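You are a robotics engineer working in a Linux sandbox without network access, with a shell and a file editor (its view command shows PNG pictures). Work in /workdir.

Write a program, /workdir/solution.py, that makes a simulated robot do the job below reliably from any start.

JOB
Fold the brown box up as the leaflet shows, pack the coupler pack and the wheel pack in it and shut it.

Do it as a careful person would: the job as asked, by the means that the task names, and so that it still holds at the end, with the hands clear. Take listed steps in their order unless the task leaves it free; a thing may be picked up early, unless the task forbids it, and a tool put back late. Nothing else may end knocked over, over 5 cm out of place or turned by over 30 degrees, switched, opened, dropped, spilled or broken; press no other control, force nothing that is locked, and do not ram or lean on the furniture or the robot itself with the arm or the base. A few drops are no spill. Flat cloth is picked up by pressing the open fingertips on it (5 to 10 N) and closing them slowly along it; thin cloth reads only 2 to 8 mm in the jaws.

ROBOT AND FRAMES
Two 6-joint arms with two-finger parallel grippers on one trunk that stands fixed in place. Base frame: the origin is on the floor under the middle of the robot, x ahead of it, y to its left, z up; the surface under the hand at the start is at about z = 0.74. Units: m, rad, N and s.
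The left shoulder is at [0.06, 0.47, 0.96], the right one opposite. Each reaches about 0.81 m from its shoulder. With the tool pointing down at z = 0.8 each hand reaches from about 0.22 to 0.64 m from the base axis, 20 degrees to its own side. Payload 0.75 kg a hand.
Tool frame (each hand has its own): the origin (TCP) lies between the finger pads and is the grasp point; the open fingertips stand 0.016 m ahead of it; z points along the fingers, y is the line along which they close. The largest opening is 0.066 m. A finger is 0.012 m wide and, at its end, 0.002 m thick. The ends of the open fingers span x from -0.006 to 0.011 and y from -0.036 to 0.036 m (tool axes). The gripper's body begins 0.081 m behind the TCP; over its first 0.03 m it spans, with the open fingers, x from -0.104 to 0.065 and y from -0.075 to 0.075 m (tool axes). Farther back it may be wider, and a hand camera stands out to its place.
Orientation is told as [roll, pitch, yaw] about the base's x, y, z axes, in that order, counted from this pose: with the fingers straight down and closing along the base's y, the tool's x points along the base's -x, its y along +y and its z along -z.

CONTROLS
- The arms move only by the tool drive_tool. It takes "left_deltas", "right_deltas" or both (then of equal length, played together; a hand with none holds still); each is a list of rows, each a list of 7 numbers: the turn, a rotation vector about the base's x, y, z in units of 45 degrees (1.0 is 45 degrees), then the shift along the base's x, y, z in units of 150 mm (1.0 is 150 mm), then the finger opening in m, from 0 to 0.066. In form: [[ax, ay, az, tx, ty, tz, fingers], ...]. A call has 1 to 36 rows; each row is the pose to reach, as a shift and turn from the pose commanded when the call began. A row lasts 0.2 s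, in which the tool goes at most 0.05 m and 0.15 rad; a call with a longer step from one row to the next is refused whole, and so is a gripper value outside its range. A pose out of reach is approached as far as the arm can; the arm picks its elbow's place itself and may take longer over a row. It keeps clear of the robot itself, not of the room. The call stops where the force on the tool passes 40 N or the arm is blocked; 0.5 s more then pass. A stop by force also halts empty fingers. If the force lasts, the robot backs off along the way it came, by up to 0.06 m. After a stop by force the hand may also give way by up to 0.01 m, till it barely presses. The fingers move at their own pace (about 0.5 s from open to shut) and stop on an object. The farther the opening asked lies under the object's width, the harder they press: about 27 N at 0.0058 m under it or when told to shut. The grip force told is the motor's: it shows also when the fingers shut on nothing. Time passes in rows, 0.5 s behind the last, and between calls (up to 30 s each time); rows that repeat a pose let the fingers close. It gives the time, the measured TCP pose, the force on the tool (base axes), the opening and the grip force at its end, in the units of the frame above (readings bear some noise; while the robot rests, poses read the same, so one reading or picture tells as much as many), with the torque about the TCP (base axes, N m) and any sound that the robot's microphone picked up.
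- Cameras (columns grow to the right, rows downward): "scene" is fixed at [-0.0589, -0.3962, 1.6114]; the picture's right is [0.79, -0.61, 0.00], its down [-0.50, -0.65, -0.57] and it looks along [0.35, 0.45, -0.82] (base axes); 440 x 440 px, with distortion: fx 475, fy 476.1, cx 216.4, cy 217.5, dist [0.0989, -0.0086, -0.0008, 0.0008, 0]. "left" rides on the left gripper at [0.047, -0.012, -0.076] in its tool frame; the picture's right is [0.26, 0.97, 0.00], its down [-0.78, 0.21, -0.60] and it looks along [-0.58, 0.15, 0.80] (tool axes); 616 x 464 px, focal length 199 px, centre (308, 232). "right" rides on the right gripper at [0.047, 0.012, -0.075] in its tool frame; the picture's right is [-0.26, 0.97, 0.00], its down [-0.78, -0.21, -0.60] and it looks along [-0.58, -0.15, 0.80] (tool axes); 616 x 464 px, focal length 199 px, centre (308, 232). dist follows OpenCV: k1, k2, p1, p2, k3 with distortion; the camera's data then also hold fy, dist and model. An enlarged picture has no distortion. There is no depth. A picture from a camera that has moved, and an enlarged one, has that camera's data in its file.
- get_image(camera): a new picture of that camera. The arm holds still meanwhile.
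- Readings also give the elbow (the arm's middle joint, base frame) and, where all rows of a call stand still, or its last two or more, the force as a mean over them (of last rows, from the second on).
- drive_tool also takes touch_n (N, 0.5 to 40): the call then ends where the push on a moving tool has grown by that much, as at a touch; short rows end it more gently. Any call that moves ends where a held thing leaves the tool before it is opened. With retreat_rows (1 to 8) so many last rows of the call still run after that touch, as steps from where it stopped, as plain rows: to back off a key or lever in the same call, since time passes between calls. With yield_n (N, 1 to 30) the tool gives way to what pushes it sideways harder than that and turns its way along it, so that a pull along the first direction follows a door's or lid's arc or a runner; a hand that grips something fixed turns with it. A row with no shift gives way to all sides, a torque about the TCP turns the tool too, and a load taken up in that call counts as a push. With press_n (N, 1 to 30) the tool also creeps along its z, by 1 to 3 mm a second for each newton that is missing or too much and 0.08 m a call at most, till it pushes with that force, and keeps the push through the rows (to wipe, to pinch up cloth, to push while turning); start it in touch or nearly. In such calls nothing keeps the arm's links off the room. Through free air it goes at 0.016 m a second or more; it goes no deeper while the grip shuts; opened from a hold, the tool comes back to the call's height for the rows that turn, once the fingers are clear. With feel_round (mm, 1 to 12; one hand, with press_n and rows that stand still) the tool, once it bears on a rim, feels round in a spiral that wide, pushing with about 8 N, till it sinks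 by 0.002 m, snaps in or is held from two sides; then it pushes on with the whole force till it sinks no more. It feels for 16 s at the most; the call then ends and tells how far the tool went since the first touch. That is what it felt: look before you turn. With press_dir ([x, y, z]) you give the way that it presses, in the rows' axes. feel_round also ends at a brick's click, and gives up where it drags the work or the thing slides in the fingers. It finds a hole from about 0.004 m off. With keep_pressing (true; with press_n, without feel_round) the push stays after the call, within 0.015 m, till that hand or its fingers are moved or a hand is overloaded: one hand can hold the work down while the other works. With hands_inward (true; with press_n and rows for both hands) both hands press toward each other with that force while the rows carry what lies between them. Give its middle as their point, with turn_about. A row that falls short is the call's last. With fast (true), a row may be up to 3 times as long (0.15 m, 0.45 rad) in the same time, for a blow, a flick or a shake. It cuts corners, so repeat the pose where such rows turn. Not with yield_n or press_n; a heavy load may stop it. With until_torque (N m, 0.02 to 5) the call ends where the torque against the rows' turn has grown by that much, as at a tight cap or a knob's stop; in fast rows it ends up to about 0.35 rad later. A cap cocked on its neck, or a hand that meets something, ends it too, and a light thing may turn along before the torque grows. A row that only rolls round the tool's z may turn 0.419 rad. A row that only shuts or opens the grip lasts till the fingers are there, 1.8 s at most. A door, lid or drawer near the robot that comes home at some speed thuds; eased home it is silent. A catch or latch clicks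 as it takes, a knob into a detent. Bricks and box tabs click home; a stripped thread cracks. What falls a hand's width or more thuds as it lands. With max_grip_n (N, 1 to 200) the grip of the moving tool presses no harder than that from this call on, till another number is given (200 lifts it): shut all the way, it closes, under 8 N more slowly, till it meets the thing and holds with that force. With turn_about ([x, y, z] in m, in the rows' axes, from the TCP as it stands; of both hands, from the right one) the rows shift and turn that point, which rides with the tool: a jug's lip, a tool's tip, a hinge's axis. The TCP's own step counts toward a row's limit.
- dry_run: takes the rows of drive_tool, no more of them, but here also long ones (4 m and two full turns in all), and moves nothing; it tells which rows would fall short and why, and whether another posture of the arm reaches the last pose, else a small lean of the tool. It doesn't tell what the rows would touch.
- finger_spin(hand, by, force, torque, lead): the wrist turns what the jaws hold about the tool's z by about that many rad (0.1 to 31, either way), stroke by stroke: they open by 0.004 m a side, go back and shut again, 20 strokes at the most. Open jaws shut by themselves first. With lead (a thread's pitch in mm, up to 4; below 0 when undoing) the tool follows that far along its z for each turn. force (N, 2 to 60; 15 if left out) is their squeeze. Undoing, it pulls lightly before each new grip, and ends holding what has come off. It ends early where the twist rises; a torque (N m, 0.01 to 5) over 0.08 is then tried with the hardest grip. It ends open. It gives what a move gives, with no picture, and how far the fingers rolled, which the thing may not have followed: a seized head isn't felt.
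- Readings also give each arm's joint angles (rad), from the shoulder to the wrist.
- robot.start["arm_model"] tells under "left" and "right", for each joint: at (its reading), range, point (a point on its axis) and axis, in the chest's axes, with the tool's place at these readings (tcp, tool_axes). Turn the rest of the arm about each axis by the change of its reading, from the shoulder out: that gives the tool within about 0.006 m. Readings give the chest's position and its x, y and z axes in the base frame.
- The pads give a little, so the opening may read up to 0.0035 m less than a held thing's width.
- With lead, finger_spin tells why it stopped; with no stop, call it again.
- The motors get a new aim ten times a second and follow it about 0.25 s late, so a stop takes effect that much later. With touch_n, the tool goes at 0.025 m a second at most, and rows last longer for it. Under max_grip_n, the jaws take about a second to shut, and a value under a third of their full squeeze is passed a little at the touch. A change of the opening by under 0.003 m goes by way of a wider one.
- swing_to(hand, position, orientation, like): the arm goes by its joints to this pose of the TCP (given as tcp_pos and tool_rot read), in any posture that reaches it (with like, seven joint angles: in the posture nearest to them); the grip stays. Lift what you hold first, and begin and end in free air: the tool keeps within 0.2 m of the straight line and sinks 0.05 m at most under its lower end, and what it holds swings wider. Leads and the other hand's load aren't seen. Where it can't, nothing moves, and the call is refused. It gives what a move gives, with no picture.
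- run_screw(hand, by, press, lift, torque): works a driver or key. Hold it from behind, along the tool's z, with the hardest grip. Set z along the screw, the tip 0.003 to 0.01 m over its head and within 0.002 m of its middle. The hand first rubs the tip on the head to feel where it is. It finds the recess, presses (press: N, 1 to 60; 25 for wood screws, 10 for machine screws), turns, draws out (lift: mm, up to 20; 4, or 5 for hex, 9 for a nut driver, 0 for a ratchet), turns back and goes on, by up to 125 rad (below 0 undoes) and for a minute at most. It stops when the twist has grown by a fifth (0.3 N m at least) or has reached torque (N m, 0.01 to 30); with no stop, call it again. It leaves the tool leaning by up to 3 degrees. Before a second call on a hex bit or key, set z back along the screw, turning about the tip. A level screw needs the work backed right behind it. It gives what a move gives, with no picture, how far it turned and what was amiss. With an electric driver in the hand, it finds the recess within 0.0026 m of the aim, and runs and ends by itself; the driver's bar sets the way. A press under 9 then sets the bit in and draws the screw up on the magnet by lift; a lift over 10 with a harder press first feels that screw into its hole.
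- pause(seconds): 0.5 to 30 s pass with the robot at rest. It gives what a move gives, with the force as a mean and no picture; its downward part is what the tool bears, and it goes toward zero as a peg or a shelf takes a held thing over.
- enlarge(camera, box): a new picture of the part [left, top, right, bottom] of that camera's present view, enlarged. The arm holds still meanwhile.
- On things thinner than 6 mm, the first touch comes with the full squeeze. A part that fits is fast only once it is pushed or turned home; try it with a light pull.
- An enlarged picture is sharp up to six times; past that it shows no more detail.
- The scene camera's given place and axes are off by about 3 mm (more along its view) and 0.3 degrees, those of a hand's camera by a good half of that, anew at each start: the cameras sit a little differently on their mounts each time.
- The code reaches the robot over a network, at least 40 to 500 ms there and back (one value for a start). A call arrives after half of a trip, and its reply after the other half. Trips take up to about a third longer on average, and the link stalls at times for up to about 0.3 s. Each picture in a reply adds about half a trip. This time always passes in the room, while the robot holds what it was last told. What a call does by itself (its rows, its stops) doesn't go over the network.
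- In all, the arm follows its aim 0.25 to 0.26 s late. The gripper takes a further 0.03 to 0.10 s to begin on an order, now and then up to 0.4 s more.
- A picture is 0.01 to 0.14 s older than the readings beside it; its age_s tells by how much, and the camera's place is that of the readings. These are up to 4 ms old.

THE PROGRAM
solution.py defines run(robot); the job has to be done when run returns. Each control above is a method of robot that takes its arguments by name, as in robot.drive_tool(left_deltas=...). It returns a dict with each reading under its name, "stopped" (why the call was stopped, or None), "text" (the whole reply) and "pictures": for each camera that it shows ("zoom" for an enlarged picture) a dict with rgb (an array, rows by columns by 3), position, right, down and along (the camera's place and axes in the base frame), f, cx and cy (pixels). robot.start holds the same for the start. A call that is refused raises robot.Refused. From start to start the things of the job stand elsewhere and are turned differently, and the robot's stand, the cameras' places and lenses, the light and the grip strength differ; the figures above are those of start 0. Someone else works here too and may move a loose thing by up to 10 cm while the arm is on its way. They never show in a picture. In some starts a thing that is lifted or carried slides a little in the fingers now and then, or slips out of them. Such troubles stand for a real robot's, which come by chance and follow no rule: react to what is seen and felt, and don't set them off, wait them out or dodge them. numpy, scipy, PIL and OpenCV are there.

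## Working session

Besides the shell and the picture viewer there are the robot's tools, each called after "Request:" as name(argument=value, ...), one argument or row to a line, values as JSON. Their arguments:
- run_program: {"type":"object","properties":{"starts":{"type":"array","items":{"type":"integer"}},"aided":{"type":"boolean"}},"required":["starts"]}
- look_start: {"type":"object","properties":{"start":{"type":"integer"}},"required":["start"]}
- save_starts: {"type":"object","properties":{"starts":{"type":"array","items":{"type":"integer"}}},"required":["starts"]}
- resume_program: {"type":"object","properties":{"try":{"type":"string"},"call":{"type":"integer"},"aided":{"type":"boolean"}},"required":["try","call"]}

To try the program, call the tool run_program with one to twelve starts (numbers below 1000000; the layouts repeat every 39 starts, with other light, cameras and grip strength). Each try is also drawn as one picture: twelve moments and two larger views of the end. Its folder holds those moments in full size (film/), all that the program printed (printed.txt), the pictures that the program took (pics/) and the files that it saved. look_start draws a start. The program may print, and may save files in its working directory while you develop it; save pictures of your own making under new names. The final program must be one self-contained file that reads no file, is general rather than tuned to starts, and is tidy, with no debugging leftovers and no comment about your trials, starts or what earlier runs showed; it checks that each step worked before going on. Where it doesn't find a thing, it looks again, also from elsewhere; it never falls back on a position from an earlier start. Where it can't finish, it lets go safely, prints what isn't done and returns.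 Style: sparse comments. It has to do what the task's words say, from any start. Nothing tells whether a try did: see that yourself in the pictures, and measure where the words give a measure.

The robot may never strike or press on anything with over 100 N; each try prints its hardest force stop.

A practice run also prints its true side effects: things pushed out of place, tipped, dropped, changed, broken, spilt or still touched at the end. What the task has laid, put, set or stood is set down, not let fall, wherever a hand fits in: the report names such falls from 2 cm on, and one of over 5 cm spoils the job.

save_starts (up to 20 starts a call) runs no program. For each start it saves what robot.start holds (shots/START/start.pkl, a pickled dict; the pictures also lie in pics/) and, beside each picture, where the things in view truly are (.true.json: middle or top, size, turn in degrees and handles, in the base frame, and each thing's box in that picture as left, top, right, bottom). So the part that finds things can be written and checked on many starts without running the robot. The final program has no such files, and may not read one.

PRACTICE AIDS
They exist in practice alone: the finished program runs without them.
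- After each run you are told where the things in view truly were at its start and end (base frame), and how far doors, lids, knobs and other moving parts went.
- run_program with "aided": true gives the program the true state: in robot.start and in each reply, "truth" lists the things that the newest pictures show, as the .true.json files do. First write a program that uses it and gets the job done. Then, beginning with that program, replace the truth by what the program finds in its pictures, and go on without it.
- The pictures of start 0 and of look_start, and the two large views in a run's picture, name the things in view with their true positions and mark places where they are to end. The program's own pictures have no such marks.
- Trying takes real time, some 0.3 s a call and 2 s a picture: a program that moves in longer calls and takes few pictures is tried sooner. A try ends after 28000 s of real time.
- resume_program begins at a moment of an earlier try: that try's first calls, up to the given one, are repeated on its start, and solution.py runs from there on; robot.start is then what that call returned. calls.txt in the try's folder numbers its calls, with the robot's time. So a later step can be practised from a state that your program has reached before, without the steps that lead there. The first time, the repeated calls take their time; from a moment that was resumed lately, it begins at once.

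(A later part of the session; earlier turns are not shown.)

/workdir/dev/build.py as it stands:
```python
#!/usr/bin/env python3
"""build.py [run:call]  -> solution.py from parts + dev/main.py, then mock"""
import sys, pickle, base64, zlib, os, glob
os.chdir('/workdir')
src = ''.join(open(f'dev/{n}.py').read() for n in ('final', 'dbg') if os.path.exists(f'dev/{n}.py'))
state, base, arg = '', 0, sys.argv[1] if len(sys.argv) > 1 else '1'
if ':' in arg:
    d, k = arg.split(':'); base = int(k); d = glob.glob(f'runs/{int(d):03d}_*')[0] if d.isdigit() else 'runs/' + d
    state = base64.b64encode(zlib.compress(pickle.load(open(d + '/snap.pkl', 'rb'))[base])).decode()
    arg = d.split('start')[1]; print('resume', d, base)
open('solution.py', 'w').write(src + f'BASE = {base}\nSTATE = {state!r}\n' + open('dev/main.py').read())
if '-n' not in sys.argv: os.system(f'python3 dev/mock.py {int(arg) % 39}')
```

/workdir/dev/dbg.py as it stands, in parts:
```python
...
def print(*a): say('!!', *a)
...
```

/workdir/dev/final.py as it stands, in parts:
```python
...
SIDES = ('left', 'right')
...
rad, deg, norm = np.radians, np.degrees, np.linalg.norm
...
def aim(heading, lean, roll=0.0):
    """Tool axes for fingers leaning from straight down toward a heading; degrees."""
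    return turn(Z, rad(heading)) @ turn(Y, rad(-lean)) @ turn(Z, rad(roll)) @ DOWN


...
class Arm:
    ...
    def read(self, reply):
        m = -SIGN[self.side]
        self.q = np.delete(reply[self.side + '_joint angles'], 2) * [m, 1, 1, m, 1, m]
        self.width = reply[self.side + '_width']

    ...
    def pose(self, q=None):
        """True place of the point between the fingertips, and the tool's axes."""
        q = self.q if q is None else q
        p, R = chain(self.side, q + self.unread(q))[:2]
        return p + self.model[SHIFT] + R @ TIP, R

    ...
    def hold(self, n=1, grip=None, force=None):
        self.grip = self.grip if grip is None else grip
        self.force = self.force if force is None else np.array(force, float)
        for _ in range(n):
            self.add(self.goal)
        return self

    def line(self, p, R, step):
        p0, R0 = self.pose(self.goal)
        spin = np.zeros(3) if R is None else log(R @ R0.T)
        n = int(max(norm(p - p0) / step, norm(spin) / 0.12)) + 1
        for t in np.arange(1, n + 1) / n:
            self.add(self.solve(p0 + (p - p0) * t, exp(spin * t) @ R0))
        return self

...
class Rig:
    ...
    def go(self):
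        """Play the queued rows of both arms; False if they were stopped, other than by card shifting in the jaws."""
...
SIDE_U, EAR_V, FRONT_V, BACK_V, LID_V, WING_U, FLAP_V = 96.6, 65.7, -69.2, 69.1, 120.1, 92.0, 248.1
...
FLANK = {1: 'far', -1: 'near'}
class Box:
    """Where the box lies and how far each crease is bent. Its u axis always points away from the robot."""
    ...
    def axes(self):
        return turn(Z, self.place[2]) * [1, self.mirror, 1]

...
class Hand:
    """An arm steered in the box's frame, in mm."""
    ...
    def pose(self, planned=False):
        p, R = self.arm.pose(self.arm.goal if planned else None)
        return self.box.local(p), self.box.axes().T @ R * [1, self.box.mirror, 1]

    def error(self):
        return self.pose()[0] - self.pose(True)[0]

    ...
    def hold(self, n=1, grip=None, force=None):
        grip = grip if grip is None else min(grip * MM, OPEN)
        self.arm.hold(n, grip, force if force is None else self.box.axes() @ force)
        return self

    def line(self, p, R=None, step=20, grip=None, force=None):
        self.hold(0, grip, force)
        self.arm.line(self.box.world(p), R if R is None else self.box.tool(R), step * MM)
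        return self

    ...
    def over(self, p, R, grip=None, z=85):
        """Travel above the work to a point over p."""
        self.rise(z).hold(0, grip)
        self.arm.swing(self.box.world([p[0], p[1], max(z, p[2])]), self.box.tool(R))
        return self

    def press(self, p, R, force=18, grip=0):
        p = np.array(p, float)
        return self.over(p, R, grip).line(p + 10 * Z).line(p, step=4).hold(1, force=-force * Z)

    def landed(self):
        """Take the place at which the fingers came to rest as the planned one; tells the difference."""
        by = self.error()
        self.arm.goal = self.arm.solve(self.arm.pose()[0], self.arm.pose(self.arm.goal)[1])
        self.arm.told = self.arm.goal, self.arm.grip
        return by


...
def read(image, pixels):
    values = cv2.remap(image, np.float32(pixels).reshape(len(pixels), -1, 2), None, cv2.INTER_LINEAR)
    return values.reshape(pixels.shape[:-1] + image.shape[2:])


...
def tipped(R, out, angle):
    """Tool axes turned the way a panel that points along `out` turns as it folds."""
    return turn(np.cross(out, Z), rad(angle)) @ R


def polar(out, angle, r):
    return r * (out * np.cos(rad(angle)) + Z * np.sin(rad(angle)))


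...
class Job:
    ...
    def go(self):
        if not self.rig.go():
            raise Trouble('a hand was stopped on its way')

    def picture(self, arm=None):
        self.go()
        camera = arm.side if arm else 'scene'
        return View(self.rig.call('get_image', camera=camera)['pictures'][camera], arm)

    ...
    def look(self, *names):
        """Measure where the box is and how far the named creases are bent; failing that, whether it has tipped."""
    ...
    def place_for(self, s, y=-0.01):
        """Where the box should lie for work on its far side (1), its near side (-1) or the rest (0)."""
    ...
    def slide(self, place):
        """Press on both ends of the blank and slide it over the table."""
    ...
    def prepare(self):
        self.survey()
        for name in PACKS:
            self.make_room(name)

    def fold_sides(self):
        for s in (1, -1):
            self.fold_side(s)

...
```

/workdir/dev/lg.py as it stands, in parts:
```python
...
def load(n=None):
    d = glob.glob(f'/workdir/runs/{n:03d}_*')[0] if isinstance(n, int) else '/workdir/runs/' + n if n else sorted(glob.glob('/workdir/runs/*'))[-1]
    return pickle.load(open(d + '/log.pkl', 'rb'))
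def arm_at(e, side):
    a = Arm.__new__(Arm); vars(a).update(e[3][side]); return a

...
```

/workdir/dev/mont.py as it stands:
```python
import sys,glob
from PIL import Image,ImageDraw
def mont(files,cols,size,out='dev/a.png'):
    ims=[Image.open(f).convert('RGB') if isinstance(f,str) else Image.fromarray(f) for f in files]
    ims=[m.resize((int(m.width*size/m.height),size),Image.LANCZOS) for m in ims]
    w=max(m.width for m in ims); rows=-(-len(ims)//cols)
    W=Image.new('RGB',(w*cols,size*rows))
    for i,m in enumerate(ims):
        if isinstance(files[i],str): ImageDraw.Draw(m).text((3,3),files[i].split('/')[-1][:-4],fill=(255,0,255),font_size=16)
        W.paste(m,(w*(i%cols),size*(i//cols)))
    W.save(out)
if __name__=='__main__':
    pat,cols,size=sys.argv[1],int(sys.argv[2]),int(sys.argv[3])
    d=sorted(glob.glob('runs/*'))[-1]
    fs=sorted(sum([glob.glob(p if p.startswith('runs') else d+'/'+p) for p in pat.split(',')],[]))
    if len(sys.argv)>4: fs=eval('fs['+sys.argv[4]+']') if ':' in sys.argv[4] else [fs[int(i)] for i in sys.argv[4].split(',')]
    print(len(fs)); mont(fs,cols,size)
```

View /workdir/dev/b.png

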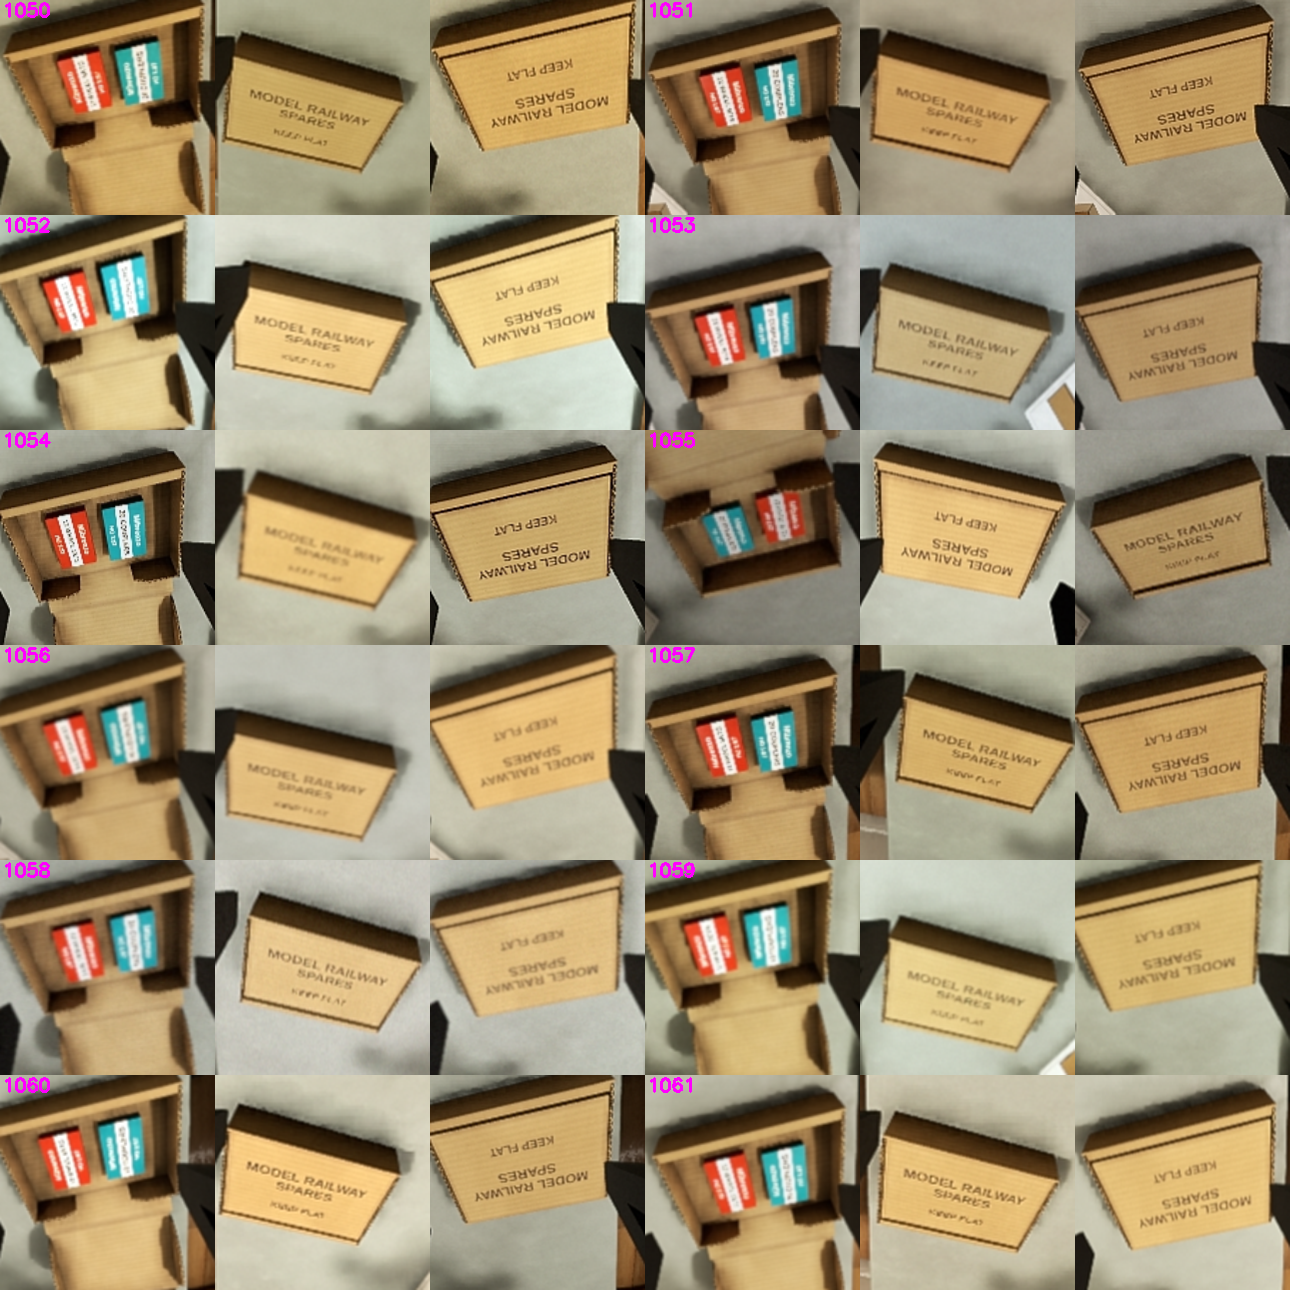

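View /workdir/dev/a.png

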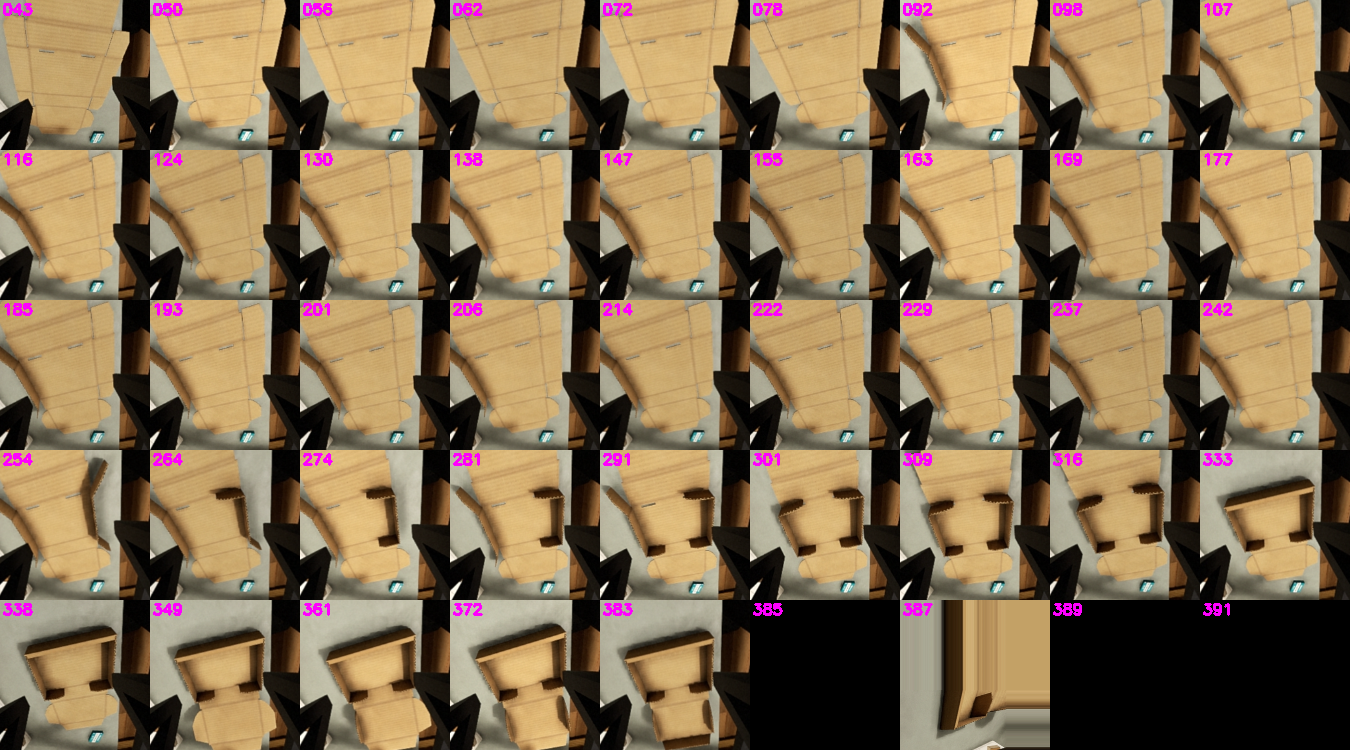

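```bash
cd /workdir && cat dev/sides.py | head -40; sed -n '/## look 45/,/## look 76/p' runs/080_start1039/notes.txt | cut -c1-120
```

```text
import sys,glob,pickle,numpy as np
for d in sorted(sum([glob.glob(f'/workdir/runs/{int(r):03d}_*') for r in sys.argv[1:]],[])):
    try: N=open(d+'/notes.txt').read().split('\n'); looks=pickle.load(open(d+'/looks.pkl','rb'))
    except OSError: continue
    calls=[int(l.split()[0]) for l in N if ' raise_side' in l and l[0].isdigit()]
    o={'far side':[],'near side':[]}
    for a,b in zip(looks,looks[1:]):
        cs=[c for c in calls if a[0]<c<b[0]]
        if cs and b[2]: o[b[2][0]].append(f"{(b[6] or b[4])[1][b[2][0]]:.0f}"+('' if len(cs)<5 or (b[6] or b[4])[1][b[2][0]]>80 else '!'))
    print(d.split('/')[-1],*[' '.join(v).ljust(18) for v in o.values()])
## look 45 t110 at 401 -9 -0.1 err 2.2 -1.5 -0.1 q0.89/2
46 t118 raise_side l: e -1,-1,-1 F 2,-2,18 w39.8/0 r: e 0,1,6 F 4,6,0 w65.9/0
47 t122 raise_side r: e -2,-0,-2 F 0,2,6 w65.9/0
48 t124 raise_side r: e 1,1,-0 F -7,-2,11 w65.9/1
49 t126 raise_side r: e 13,-1,4 F 0,-1,-6 w65.9/0
## look 52 t133 at 399 -7 -0.1 err 1.9 -1.8 -0.0 q0.91/2
53 t140 raise_side l: e -2,-1,-1 F -1,-1,19 w39.8/0 r: e -2,-3,1 F 1,1,-3 w65.9/0
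54 t144 raise_side r: e -0,0,-2 F 1,3,6 w65.9/0
55 t146 raise_side r: e 2,1,-0 F -10,-6,10 w65.9/0
56 t149 raise_side r: e 14,1,4 F -0,-1,-6 w65.9/0
## look 59 t155 at 398 -4 -0.0 err 2.5 -1.3 -0.0 q0.91/2
60 t163 raise_side l: e -1,-2,-0 F 2,-1,18 w39.7/0 r: e -1,-1,1 F 4,5,1 w65.9/0
61 t167 raise_side r: e -0,1,-2 F 2,3,8 w65.9/0
62 t169 raise_side r: e 1,1,-1 F -11,-4,13 w65.9/0
63 t172 raise_side r: e 18,1,6 F 0,1,-5 w65.9/0
## look 66 t178 at 398 -1 0.1 err 2.3 -1.6 -0.0 q0.91/2
67 t186 raise_side l: e -1,-1,-1 F 1,-1,18 w40.0/0 r: e -1,-1,0 F 4,5,-1 w65.9/0
68 t189 raise_side r: e -0,-1,-3 F 0,-0,6 w65.9/0
69 t191 raise_side r: e 1,1,1 F -9,-9,10 w65.9/0
70 t194 raise_side r: e -1,0,-3 F -9,-4,-7 w65.9/1
71 t198 raise_side r: e -0,4,7 F -13,-11,17 w65.9/0
73 t210 achieve r: e 0,3,3 F -0,-1,-5 w65.9/0
## look 76 t217 at 396 2 0.1 err 2.2 -1.5 0.1 q0.87/2 ns=92 nfe=-28 nbe=-27
```

```bash
cd /workdir && python3 dev/sides.py 56 57 58 60 63 67 80 | sed 's/_start/ /' | awk '{printf "%s | ", $0; if (NR%2==0) print ""}' | tr -s ' '; cp dev/main.py dev/main_full.py; cat > dev/main.py <<'E'
PEEK = False
def main(job):
    job.prepare(); job.fold_sides()
E
python3 dev/build.py 1057 -n
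```

```text
056 10 4 92 2 91 | 056 3 4 92 1 93 | 
056 4 4 88 0 0 1 1 92 | 056 5 8! 94 8! 94 | 
056 57 3 93 0 0 3 4 93 | 056 6 1 90 0 1 1 90 | 
056 8 8 91 2 92 | 056 9 6 93 0 5! 93 | 
057 401 0 1 4 88 0 0 3 93 | 057 402 6 87 8! 93 | 
057 403 8! 91 5 92 | 057 404 4 88 8! 92 | 
057 407 2 14! 94 93 | 057 409 6 92 0 5 91 | 
057 410 1 20! 95 1 94 | 057 411 1 14! 91 0 0 9! 93 | 
058 406 8! 94 3 91 | 058 413 8! 88 5! 92 | 
058 414 9! 94 6! 94 | 058 415 5 93 5 92 | 
058 416 4 93 0 0 0 1 1 0 0 1 91 | 058 417 5 94 8! 92 | 
058 418 0 0 3 93 0 0 0 1 92 | 058 420 86 2 92 | 
060 421 7 94 7! 94 | 060 422 5 90 0 0 6! 92 | 
060 423 8! 88 6! 93 | 060 424 6 94 6! 92 | 
060 425 6 87 7! 94 | 060 426 8! 94 10! 93 | 
063 405 9! 94 8! 93 | 063 412 6 93 1 93 | 
063 427 2 17! 89 0 0 4 94 | 063 428 8! 94 7! 94 | 
067 1019 7 92 0 1 4 93 | 067 1025 1 1 1 1 1 1 1 1 3 87 1 0 6 91 | 
080 1039 2 92 0 0 2 91 | 080 2006 9! 94 8! 92 | 
080 2015 8! 94 4 91 | 080 2026 8! 94 7! 94 | 
080 2028 4 91 1 1 1 92 | 080 2071 2 89 0 0 5 94 | 
080 2123 5 89 5 94 | 080 2140 4 89 2 94 | 
```

Request:
run_program(
  starts=[1057],
  aided=true,
)

```text
start 1057: the program ran to its end; ended at 336 s after 132 calls; force stops 0; side effects: none; picture: runs/082_start1057/film.png
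truly, at the start (base frame, m): brown box middle [0.399, 0.007, 0.741], turned -23.0 degrees; coupler pack middle [0.347, 0.333, 0.748], turned 90.0 degrees; brown box inside top [0.399, 0.009, 0.743], turned -23.0 degrees; wheel pack middle [0.423, -0.285, 0.748], turned -15.0 degrees; brown box inner wall middle [0.34, -0.133, 0.741], turned to -0.0 degrees (shut 90.0, open 0.0); brown box wall top middle [0.351, -0.107, 0.741], turned to -0.0 degrees (shut 90.0, open 0.0); brown box front wall middle [0.362, -0.08, 0.741], turned to -0.0 degrees (shut 90.0, open 0.0); brown box right front ear middle [0.474, -0.128, 0.741], turned to -0.0 degrees (shut 90.0, open 0.0); brown box right side middle [0.511, -0.04, 0.741], turned to 0.0 degrees (shut 90.0, open 0.0); brown box left back ear middle [0.323, 0.141, 0.741], turned to 0.0 degrees (shut 90.0, open 0.0); brown box left front ear middle [0.249, -0.033, 0.741], turned to -0.0 degrees (shut 90.0, open 0.0); brown box left side middle [0.286, 0.055, 0.741], turned to 0.0 degrees (shut 90.0, open 0.0); brown box left lid wing middle [0.369, 0.223, 0.741], turned to 0.0 degrees (shut 90.0, open 0.0); brown box back wall middle [0.435, 0.094, 0.741], turned to -0.0 degrees (shut 90.0, open 0.0); brown box lid middle [0.47, 0.177, 0.741], turned to -0.0 degrees (shut 90.0, open 0.0); brown box right back ear middle [0.548, 0.047, 0.741], turned to 0.0 degrees (shut 90.0, open 0.0)
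truly, at the end (base frame, m): brown box middle [0.409, -0.004, 0.742], turned -1.0 degrees; coupler pack middle [0.346, 0.35, 0.748], turned 67.0 degrees; brown box inside top [0.409, -0.003, 0.743], turned -1.0 degrees; wheel pack middle [0.423, -0.285, 0.748], turned -15.0 degrees; brown box left front ear middle [0.299, -0.095, 0.767], turned to -24.5 degrees (shut 90.0, open 0.0); brown box lid flap middle [0.413, 0.265, 0.742], turned to 0.2 degrees (shut 90.0, open 0.0); brown box wall top middle [0.407, -0.128, 0.742], turned to 0.4 degrees (shut 90.0, open 0.0); brown box inner wall middle [0.407, -0.156, 0.742], turned to 0.0 degrees (shut 90.0, open 0.0); brown box lid middle [0.412, 0.18, 0.742], turned to -0.0 degrees (shut 90.0, open 0.0); brown box front wall middle [0.407, -0.099, 0.742], turned to 0.1 degrees (shut 90.0, open 0.0); brown box left lid wing middle [0.301, 0.185, 0.742], turned to 0.2 degrees (shut 90.0, open 0.0); brown box left side middle [0.312, -0.003, 0.767], turned to 89.9 degrees (shut 90.0, open 0.0); brown box left back ear middle [0.302, 0.089, 0.767], turned to -24.4 degrees (shut 90.0, open 0.0); brown box right front ear middle [0.514, -0.099, 0.767], turned to -18.4 degrees (shut 90.0, open 0.0); brown box back wall middle [0.41, 0.09, 0.742], turned to 0.0 degrees (shut 90.0, open 0.0); brown box right side middle [0.506, -0.006, 0.767], turned to 88.0 degrees (shut 90.0, open 0.0)
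truly, parts that move: brown box inner wall turns from 90 (shut) to 0 (open) degrees: -0 at the start, -0 to -0 on the way, 0 at the end; brown box wall top turns from 90 (shut) to 0 (open) degrees: -0 at the start, -0 to 0.5 on the way, 0.4 at the end; brown box front wall turns from 90 (shut) to 0 (open) degrees: -0 at the start, -0.1 to 0.2 on the way, 0.1 at the end; brown box right front ear turns from 90 (shut) to 0 (open) degrees: -0 at the start, -41.9 to -0 on the way, -18.4 at the end; brown box right side turns from 90 (shut) to 0 (open) degrees: 0 at the start, 0 to 150.3 on the way, 88 at the end; brown box left back ear turns from 90 (shut) to 0 (open) degrees: 0 at the start, -49.9 to 0.2 on the way, -24.4 at the end; brown box left front ear turns from 90 (shut) to 0 (open) degrees: -0 at the start, -49.9 to 0.1 on the way, -24.5 at the end; brown box left side turns from 90 (shut) to 0 (open) degrees: 0 at the start, 0 to 152.2 on the way, 89.9 at the end
```

```bash
cd /workdir/dev && python3 sides.py 82 && cat > t14.py <<'E'
from lg import *
np.set_printoptions(precision=1)
rows=[]
for d in sorted(sum([glob.glob(f'/workdir/runs/{int(r):03d}_*') for r in sys.argv[1:]],[])):
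    try: N=open(d+'/notes.txt').read().split('\n'); looks=pickle.load(open(d+'/looks.pkl','rb'))
    except OSError: continue
    if looks[0][3] is not None: continue
    L=load(d.split('/')[-1]); calls=[int(l.split()[0]) for l in N if ' raise_side' in l and l[0].isdigit()]
    for a,b in zip(looks,looks[1:]):
        cs=[c for c in calls if a[0]<c<b[0]]
        if len(cs)<4 or not b[2]: continue
        name=b[2][0]; s=1 if name[0]=='f' else -1; box=Box(*a[4][0],a[5]); side=SIDES[::box.mirror][1]
        a0=(a[6] or a[4])[1][name]; a1=(b[6] or b[4])[1][name]
        if a0>12: continue
        f=[]
        for c in cs[1:4]:
            p,R=Hand(arm_at(L[c-1],side),box).pose(); t=max((p+33*R[:,1],p-33*R[:,1]),key=lambda t:t[0]*s)
            F=np.array(L[c-1][2][side+'_wrist_force'])@box.axes()
            f+=[t[0]*s-146.8,t[2],F[0]*s,F[1],F[2]]
            if c==cs[2]: tl=deg(np.arcsin(R[0,2]*s))
        rows.append((int(d.split('start')[1]),s,a0,a1,f[10]>-9,tl,*f))
R=np.array(rows,float); pickle.dump(R,open('sides.pkl','wb'))
for s in (1,-1):
  for lo,hi in ((-1,2.5),(2.5,12)):
    for ok in (1,0):
        m=(R[:,1]==s)&(R[:,2]>=lo)&(R[:,2]<hi)&(R[:,4]==ok)
        if m.any(): print(s,lo,ok,m.sum(),R[m][:,5:].mean(0)); lo<0 and print('          sd',R[m][:,5:].std(0))
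for r in R[np.isin(R[:,0],(1057,416,2006))&(R[:,1]<0)]: print(r)
E
PYTHONPATH=.:$PYTHONPATH python3 t14.py 57 58 60 63 67 80 82 | tr -s ' '; ls parts old 2>/dev/null | head -30; head -30 fing.py
```

```text
082_start1057 0 1 89             1 0 0 1 90        
1 -1 1 2 [-6.9 9.2 0.6 -2.1 -1.8 7.7 0.2 1.2 14.1 5.9 -1.1 -8.6 25.6 18. 8.3 -5.5]
 sd [0.1 0.5 0.3 4.4 3.5 1.2 0.5 0.9 0.9 0.7 0.9 0.1 2. 0.6 0.5 0. ]
1 -1 0 43 [ -7.1 8.4 0.1 -3.1 -2.5 6.5 -1.5 0.4 17.5 6.4 -0.9 -19.6 23.1 14.3 9. -4.6]
 sd [0.2 1. 0.8 5.6 4.1 1.5 1. 0.8 4.5 3.3 0.8 7. 1.7 3.6 1.7 0.8]
1 2.5 1 2 [-7. 9.1 -0.2 1.2 0.7 5.7 -0.2 0.9 17.1 8.8 -1.6 -7.8 21.2 17.7 8.4 -5.7]
1 2.5 0 29 [ -7.1 8.3 0.3 -4. -3.6 6.1 -2.1 0.9 16. 6.2 -1. -11.1 22. 17.7 7.9 -4.8]
-1 -1 1 23 [-6.9 9. -0.7 -0.4 0.1 7.1 -1. -0.8 10.1 -5.7 12.8 -6.6 21.2 10. -4.2 -5.8]
 sd [0.1 0.9 0.8 1.3 3.2 2. 0.7 0.8 2.3 3.6 2.1 1. 1.7 1.3 1.4 0.8]
-1 -1 0 55 [ -7. 9. -0.4 -0.2 0.1 6.4 -0.8 -0.6 9.8 -5.1 11.7 -21.1 28.1 0.7 -0.3 -5.1]
 sd [0.2 1. 0.8 1.1 2.4 2.2 1.1 0.9 2.3 3.5 2.4 3.6 2. 1.8 1. 0.7]
-1 2.5 1 23 [-7. 8.3 -0.6 -0.6 0.9 6.1 -1.3 -1. 9.6 -5.9 12.3 -7.2 17.4 9.3 -3.8 -5.3]
-1 2.5 0 4 [-6.9 8.9 -0.5 -0.5 -0. 6.1 -1.9 -0.6 8.4 -1.5 14.4 -9.4 18.1 10.2 -4.6 -4.8]
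[416. -1. 0.2 0.1 0. -6.7 8.6 0.7 1.5 -3. 6.5 -0.2 -0.2 12.2 -10.1 10.9 -20.5 29.4 -0.6 0.6 -4.5]
[416. -1. 0.1 0. 0. -7.2 8.8 0.5 0.2 2.7 8.7 0.2 -0.3 10.2 -7.7 9.7 -21.5 28.6 0.1 -0.3 -5.7]
[416. -1. 0. 0. 0. -7.2 9. 0.8 -0.2 2.7 8.8 -0.6 -0.1 10.9 -4.1 9.6 -25.7 29.4 -0.1 1.4 -5. ]
[416. -1. 0. 0.6 0. -7. 10. -0. -0.4 0.6 5.7 0.5 -0.2 11.1 -9.1 8.7 -18.2 29.2 0.9 0.3 -5.1]
[416. -1. 0.6 1.1 0. -7. 8.2 0.6 -1.2 1.1 4.8 0.2 0.5 10.9 -3.1 11. -22.2 30.2 0.7 1.7 -5.2]
[416. -1. 0.3 0.2 0. -7. 9.3 0.8 -0.6 -1. 7.5 0.2 -0.1 12. -9.3 10.1 -19.5 27.4 0.2 -0.3 -5.5]
[416. -1. 0.2 0.1 0. -7.2 8.2 -0.5 -1.3 1.3 7.6 0.2 -0.2 9.6 -2.1 16.1 -24.6 30.7 0. 1.7 -5.2]
[416. -1. 0.1 1.3 0. -7.2 9.5 -0.1 1.1 -4.7 6.4 0.2 0.2 7. -4.7 11.6 -17.6 27.8 1.3 1.1 -5.4]
[416. -1. 1.3 91. 1. -7.1 7.9 0.6 2.9 -7.2 4.3 -0.1 -0. 13.2 -8.3 9.3 -8.1 24.6 8.6 -1.4 -5.4]
[2006. -1. 0.3 8. 1. -6.7 9. -0.8 0.9 -4.1 6.9 -2. -1. 12.1 -9.2 13.9 -7.6 22.1 10.6 -3.9 -5.5]
[2006. -1. 8. 91.8 1. -6.7 8.4 -0.9 1.4 -2.7 7.7 1.5 -1.1 11.5 -6.6 11.9 -8.3 15.2 9.2 -4.6 -4.5]
[1057. -1. 0.2 1.1 0. -7. 6.7 1. 1.8 -6. 6.5 -0.9 -0.1 7. 0.6 15.4 -22. 28.4 0.9 -0.4 -6.3]
[1057. -1. 0.1 0.1 0. -7.1 8.5 0.3 0.4 0.1 7.9 -0.9 0.3 9.2 -8. 9.3 -21.5 28.5 0.4 -0.7 -5.7]
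[1057. -1. 0.1 0.1 0. -6.9 9.5 0.7 0. -1.6 7.2 -1.6 0.8 10. -2.9 12.4 -26. 30. 0.6 -1. -5.1]
[1057. -1. 0.1 1. 0. -7.2 8.7 0.6 -0.4 3. 6.4 -1.5 0.5 8.8 -5.7 9.6 -20.2 29.3 0.8 -0.4 -5.3]
[1057. -1. 1. 89.9 1. -6.9 9.8 0.1 0.5 -3.5 4.5 -0.6 -0.1 8.9 -2.9 9.9 -7.2 23.8 10.1 -5.3 -6.1]
old:
cal3.py
cal4.py
cal5.py
cal6.py
cal7.py
dbg_v1.py
e1.py
e2.py
e3.py
e4.py
e5.py
e6.py
e7.py
e8.py
e9.py
hand.py
job_pry.py
job_v1.py
kin0.py
m_back.py
mock_v1.py
trk.py
trk2.py

parts:
arm.py
box.py
eye.py
job.py
from cal import *
log=pickle.load(open(f'runs/005_start8/log.pkl','rb'))
V=[];k=0
for name,kw,r in log:
    if 'left_tcp_pos' in r: last=r
    if name=='enlarge':
        k+=1
        if k not in (1,6,7): continue
        cam=r['pictures']['zoom']
        p,R,_,_=chain('right',joints(last,'right')+rad([0.63,0.01,-0.2,-2.62,-0.16,0.79]));p+=[0,0.0056,-0.002]
        p0,Ra,_,_=chain('left',joints(last,'left'));p1,Rb,_,_=chain('left',joints(last,'left')+rad([-0.5,-0.3,-0.2,1.3,0.3,-0.9]))
        dR=Rb@Ra.T
        S=3
        U,W=np.meshgrid(np.arange(-110*S,90*S)/S/1000,np.arange(-190*S,30*S)/S/1000)
        Pw=p+U[...,None]*R[:,0 if k==7 else 1]+W[...,None]*R[:,2]
        D=(Pw-p1)@dR+p0-cam['position']; z=D@cam['along']
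        x=cam['f']*(D@cam['right'])/z+cam['cx']-.5; y=cam['f']*(D@cam['down'])/z+cam['cy']-.5
        o=cv2.remap((255*(cam['rgb']/255)**0.6).astype('u1'),x.astype('f4'),y.astype('f4'),cv2.INTER_CUBIC)
        o[::30,::3]=o[::3,::30]=(0,200,255);o[570]=o[:,330]=(255,0,0)
        V.append(o)
mont(V,3,660)
```

```bash
cd /workdir && grep "^## look" runs/082_start1057/notes.txt | cut -c1-70 | sed -n '7,12p'; cat > dev/main.py <<'E'
PEEK = False
def trial(job, s, push=6.5, n=9, top=30, tilt=-7, lean=None, hold=20, probe=0, down=8):
    self = job
    self.slide(self.place_for(s, -0.025 if s > 0 else -0.01))
    out, hand, name = s * X, self.fore, FLANK[s] + ' side'
    a0 = LAST['box'].angle[name]; p0 = self.box.place.copy()
    angle, R = max(self.angle[name], 0), tipped(aim(90, 12 + 10 * s if lean is None else lean), out, tilt)
    centre = np.array([s * SIDE_U, -20, 0]) - polar(out, tilt, 33)
    under = np.clip(50 * np.sin(rad(angle)), 0, 11)
    tip = lambda a: centre + polar(out, a, 50.2) - under * Z
    self.rear.press((-s * 45, 35, 7), aim(-90, 30, 180), hold, grip=53 + 13 * s)
    self.go()
    start = tip(angle) + 8 * out
    hand.over(start, R, 66).line(start + 14 * Z).line(start + 2 * Z, step=4).hold(1, force=-3 * Z)
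    self.go()
    centre += hand.landed() * Z + 2 * Z
    hand.line(tip(angle), step=3, force=-2 * out - 2 * Z)
    hand.hold(2, force=-5 * out - 2 * Z).hold(2, force=-push * out - down * Z)
    self.go()
    centre += hand.landed(); z0 = hand.pose()[0]; seen = []
    for k, angle in enumerate(np.linspace(angle, top, n + 1)[1:]):
        hand.line(tip(angle), force=-push * out, step=50)
        if probe:
            self.picture(hand.arm); d = hand.pose()[0] - z0
            seen.append(f"{d[0] * s:.1f},{d[2]:.1f}/{50 * np.sin(rad(LAST['box'].angle[name])):.1f}")
    self.go()
    e = hand.error() @ out
    self.look(name)
    a1 = LAST['box'].angle[name]
    say('@@', s, 'push', push, 'n', n, 'tilt', tilt, 'lean', lean, f'e {e:.0f} angle {a0:.1f} -> {a1:.1f} shift', ((self.box.place - p0) * [1000, 1000, 57]).round(), *seen)
    return a1
def main(job):
    for how in (dict(probe=1, n=6, top=20), dict(probe=1, n=6, top=20, push=12), dict(n=4), dict(n=4, push=12)):
        if trial(job, -1, **how) > 2.5: break
E
```

```text
## look 69 t139 at 360 -24 -4.8 err -4.3 -3.5 0.4 q0.97/2
## look 79 t179 at 353 -25 -7.2 err -4.4 -3.3 0.3 q0.87/2 fs=89 ffe=-1
## look 84 t189 at 396 -11 -1.7 err -4.3 -3.2 0.4 q0.89/2
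## look 91 t212 at 394 -8 -1.6 err -4.3 -3.3 0.4 q0.89/2
## look 96 t220 at 405 -10 0.1 err -4.6 -3.3 0.5 q0.91/2
## look 103 t243 at 403 -7 0.3 err -4.5 -3.3 0.5 q0.90/2
```

```bash
cd /workdir; ls; ls dev; cmp dev/final.py dev/bak1/final_080.py && echo same; wc -l dev/final.py solution.py
```

```text
dev
pics
runs
shots
solution.py
start0
a.png
b.png
bak1
build.py
cal.pkl
cal.py
cal2.py
cal3.py
chk.py
dbg.py
ed.py
expo.pkl
f.sh
final.py
fing.py
fr.py
geo.py
kin.py
leaf.pkl
lg.py
lib0.py
main.py
main0.py
main_full.py
margin.py
mock.py
mock2.py
mockall.sh
mont.py
n.sh
old
ov.py
ov0.png
ov12.png
ov24.png
ov36.png
p.sh
parts
s.py
seq.py
sides.pkl
sides.py
t1.py
t10.py
t11.py
t12.py
t13.py
t14.py
t2.py
t3.py
t4.py
t5.py
t6.py
t7.py
t8.py
t9.py
top.py
v.sh
w.sh
x0.py
same
  1410 dev/final.py
  1554 solution.py
  2964 total
```

```bash
cd /workdir; cat dev/main.py; cat dev/build.py; grep -n "def " dev/final.py
```

```text
PEEK = False
def trial(job, s, push=6.5, n=9, top=30, tilt=-7, lean=None, hold=20, probe=0, down=8):
    self = job
    self.slide(self.place_for(s, -0.025 if s > 0 else -0.01))
    out, hand, name = s * X, self.fore, FLANK[s] + ' side'
    a0 = LAST['box'].angle[name]; p0 = self.box.place.copy()
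    angle, R = max(self.angle[name], 0), tipped(aim(90, 12 + 10 * s if lean is None else lean), out, tilt)
    centre = np.array([s * SIDE_U, -20, 0]) - polar(out, tilt, 33)
    under = np.clip(50 * np.sin(rad(angle)), 0, 11)
    tip = lambda a: centre + polar(out, a, 50.2) - under * Z
    self.rear.press((-s * 45, 35, 7), aim(-90, 30, 180), hold, grip=53 + 13 * s)
    self.go()
    start = tip(angle) + 8 * out
    hand.over(start, R, 66).line(start + 14 * Z).line(start + 2 * Z, step=4).hold(1, force=-3 * Z)
    self.go()
    centre += hand.landed() * Z + 2 * Z
    hand.line(tip(angle), step=3, force=-2 * out - 2 * Z)
    hand.hold(2, force=-5 * out - 2 * Z).hold(2, force=-push * out - down * Z)
    self.go()
    centre += hand.landed(); z0 = hand.pose()[0]; seen = []
    for k, angle in enumerate(np.linspace(angle, top, n + 1)[1:]):
        hand.line(tip(angle), force=-push * out, step=50)
        if probe:
            self.picture(hand.arm); d = hand.pose()[0] - z0
            seen.append(f"{d[0] * s:.1f},{d[2]:.1f}/{50 * np.sin(rad(LAST['box'].angle[name])):.1f}")
    self.go()
    e = hand.error() @ out
    self.look(name)
    a1 = LAST['box'].angle[name]
    say('@@', s, 'push', push, 'n', n, 'tilt', tilt, 'lean', lean, f'e {e:.0f} angle {a0:.1f} -> {a1:.1f} shift', ((self.box.place - p0) * [1000, 1000, 57]).round(), *seen)
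    return a1
def main(job):
    for how in (dict(probe=1, n=6, top=20), dict(probe=1, n=6, top=20, push=12), dict(n=4), dict(n=4, push=12)):
        if trial(job, -1, **how) > 2.5: break
#!/usr/bin/env python3
"""build.py [run:call]  -> solution.py from parts + dev/main.py, then mock"""
import sys, pickle, base64, zlib, os, glob
os.chdir('/workdir')
src = ''.join(open(f'dev/{n}.py').read() for n in ('final', 'dbg') if os.path.exists(f'dev/{n}.py'))
state, base, arg = '', 0, sys.argv[1] if len(sys.argv) > 1 else '1'
if ':' in arg:
    d, k = arg.split(':'); base = int(k); d = glob.glob(f'runs/{int(d):03d}_*')[0] if d.isdigit() else 'runs/' + d
    state = base64.b64encode(zlib.compress(pickle.load(open(d + '/snap.pkl', 'rb'))[base])).decode()
    arg = d.split('start')[1]; print('resume', d, base)
open('solution.py', 'w').write(src + f'BASE = {base}\nSTATE = {state!r}\n' + open('dev/main.py').read())
if '-n' not in sys.argv: os.system(f'python3 dev/mock.py {int(arg) % 39}')
42:def turn(axis, a):
48:def exp(v):
53:def log(R):
57:def wrap(a):
61:def aim(heading, lean, roll=0.0):
66:def shoulder(side):
70:def chain(side, q):
80:def gravity(side, q):
88:def postures(side, p, R):
106:    def __init__(self, side, reply):
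114:    def rest(self):
118:    def forget(self):
122:    def read(self, reply):
127:    def carries(self):
130:    def unread(self, q):
133:    def pose(self, q=None):
139:    def trim(self):
145:    def options(self, p, R):
148:    def solve(self, p, R, bend=0):
154:    def add(self, q):
158:    def hold(self, n=1, grip=None, force=None):
165:    def line(self, p, R, step):
173:    def swing(self, p, R):
180:    def orders(self):
194:def in_short_steps(last, rows):
206:    def __init__(self, robot):
211:    def call(self, name, **args):
219:    def sync(self):
224:    def go(self):
254:def both_halves(half):
258:def cut_blank():
271:        def flip(points, e=1):
291:    def __init__(self, x, y, yaw, mirror):
295:    def axes(self):
298:    def world(self, p):
301:    def local(self, p):
304:    def tool(self, R):
307:    def frames(self, bent=()):
315:    def placed(self):
319:    def slabs(self):
322:    def moved(self, place, bent=()):
327:    def top(self):
330:    def clasp(self, name, spot, heading, roll, bent=()):
339:    def __init__(self, arm, box):
342:    def pose(self, planned=False):
346:    def error(self):
349:    def follows(self, path):
357:    def hold(self, n=1, grip=None, force=None):
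362:    def line(self, p, R=None, step=20, grip=None, force=None):
367:    def shift(self, by, **how):
370:    def trace(self, path, **how):
375:    def back(self, by):
378:    def rise(self, z=85):
385:    def over(self, p, R, grip=None, z=85):
391:    def press(self, p, R, force=18, grip=0):
395:    def landed(self):
403:def sample_blank():
417:def carried_by(name):
433:def unit(v):
437:def dot(a, b):
441:def ramp(x, low, high):
445:def read(image, pixels):
453:    def __init__(self, picture, arm=None):
479:    def seat(self):
486:    def skip_floor(self, edge):
492:    def lever(self):
498:    def project(self, points):
502:    def ray(self, pixels):
505:    def shadow(self, points, z=TABLE):
510:def measure_mount(views):
524:def fill(shape, polygons):
531:def search(views, box, yaws, within=9.0):
546:def outline(view, box):
565:def probes(view, points, across):
572:def gaps(view, box, reach):
590:def wide_gaps(view, box, reach):
598:def fit(views, box, names=(), reaches=(14, 9, 6, 4, 3, 3), arms=()):
635:def agreement(views, box):
640:def overlap(views, box):
645:def guess_blank(views):
651:def calibrate(views, box, arms):
662:def track(views, box, names):
681:def find_pack(views, name, around=(0.4, 0), within=0.6):
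689:def pack_extent(view, name, around):
699:def pack_gaps(view, extent, middle, axes):
705:def measure_pack(views, name, rough):
710:    def misfit(x):
723:def find_edge(views):
730:def find_leaflet(views):
757:def tipped(R, out, angle):
762:def polar(out, angle, r):
766:def ear(s, e):
770:def on_strip(front, over, r=47.1):
775:def tilt(axes):
779:def levelling(axes):
784:def between(points, step):
790:    def __init__(self, robot):
795:    def take_sides(self, box):
799:    def go(self):
803:    def picture(self, arm=None):
808:    def view_from(self, poses):
820:    def stand_aside(self, arm):
823:    def overview(self):
828:    def survey(self):
846:    def look(self, *names):
857:    def let_go(self):
872:    def achieve(self, what, done, act, names=(), tries=6):
886:    def place_for(self, s, y=-0.01):
899:    def lies_at(self, place, within):
902:    def drag(self, place, holds):
909:    def slide(self, place):
911:        def act(_):
922:    def raise_side(self, s, push):
929:        def tip(a):
961:    def fold_side(self, s):
962:        def act(attempt):
968:    def take(self, name, p, R, thickness=(1, 5)):
974:    def centre(self, place, closely):
976:        def act(_):
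986:    def turn_ear(self, s, e):
990:        def at(a, lift=3):
1010:    def pinched(self, hand, name, thinnest, thickest):
1015:    def fold_ear(self, s, e):
1016:        def act(attempt):
1025:    def rock(self):
1038:    def roll_front(self):
1043:        def at(tip, lean, width=66):
1046:        def behind(front, over):
1065:    def squeeze_front(self):
1086:    def seat_tabs(self):
1101:    def fold_front(self):
1102:        def rolled():
1105:        def act(attempt):
1116:    def hold_front(self, place):
1124:    def let_go_front(self):
1130:    def raise_back(self):
1134:        def rocked(p, R, by):
1137:        def lid(back, by=0):
1160:    def fold_wing(self, s):
1163:        def at(a):
1175:    def fold_flap(self):
1176:        def at(back, flap):
1188:    def fold_lid(self):
1189:        def holding(work, *args):
1190:            def act(_):
1202:    def shut_lid(self):
1206:        def behind(along, back, lid):
1212:        def before(lid, flap):
1239:    def press_lid(self):
1247:    def shut(self):
1248:        def done():
1251:        def act(_):
1260:    def locate(self, name, attempt):
1288:    def route(self, start, end, hang):
1300:    def ways_to_carry(self, middle, axes, to):
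1320:    def carry(self, name, hand, middle, axes, to):
1344:    def make_room(self, name):
1346:        def aside():
1349:        def act(attempt):
1357:    def pack(self, name, other):
1359:        def inside(which):
1362:        def act(attempt):
1377:    def prepare(self):
1382:    def fold_sides(self):
1386:    def fold_ears(self):
1390:    def pack_both(self):
1397:def run(robot):
```

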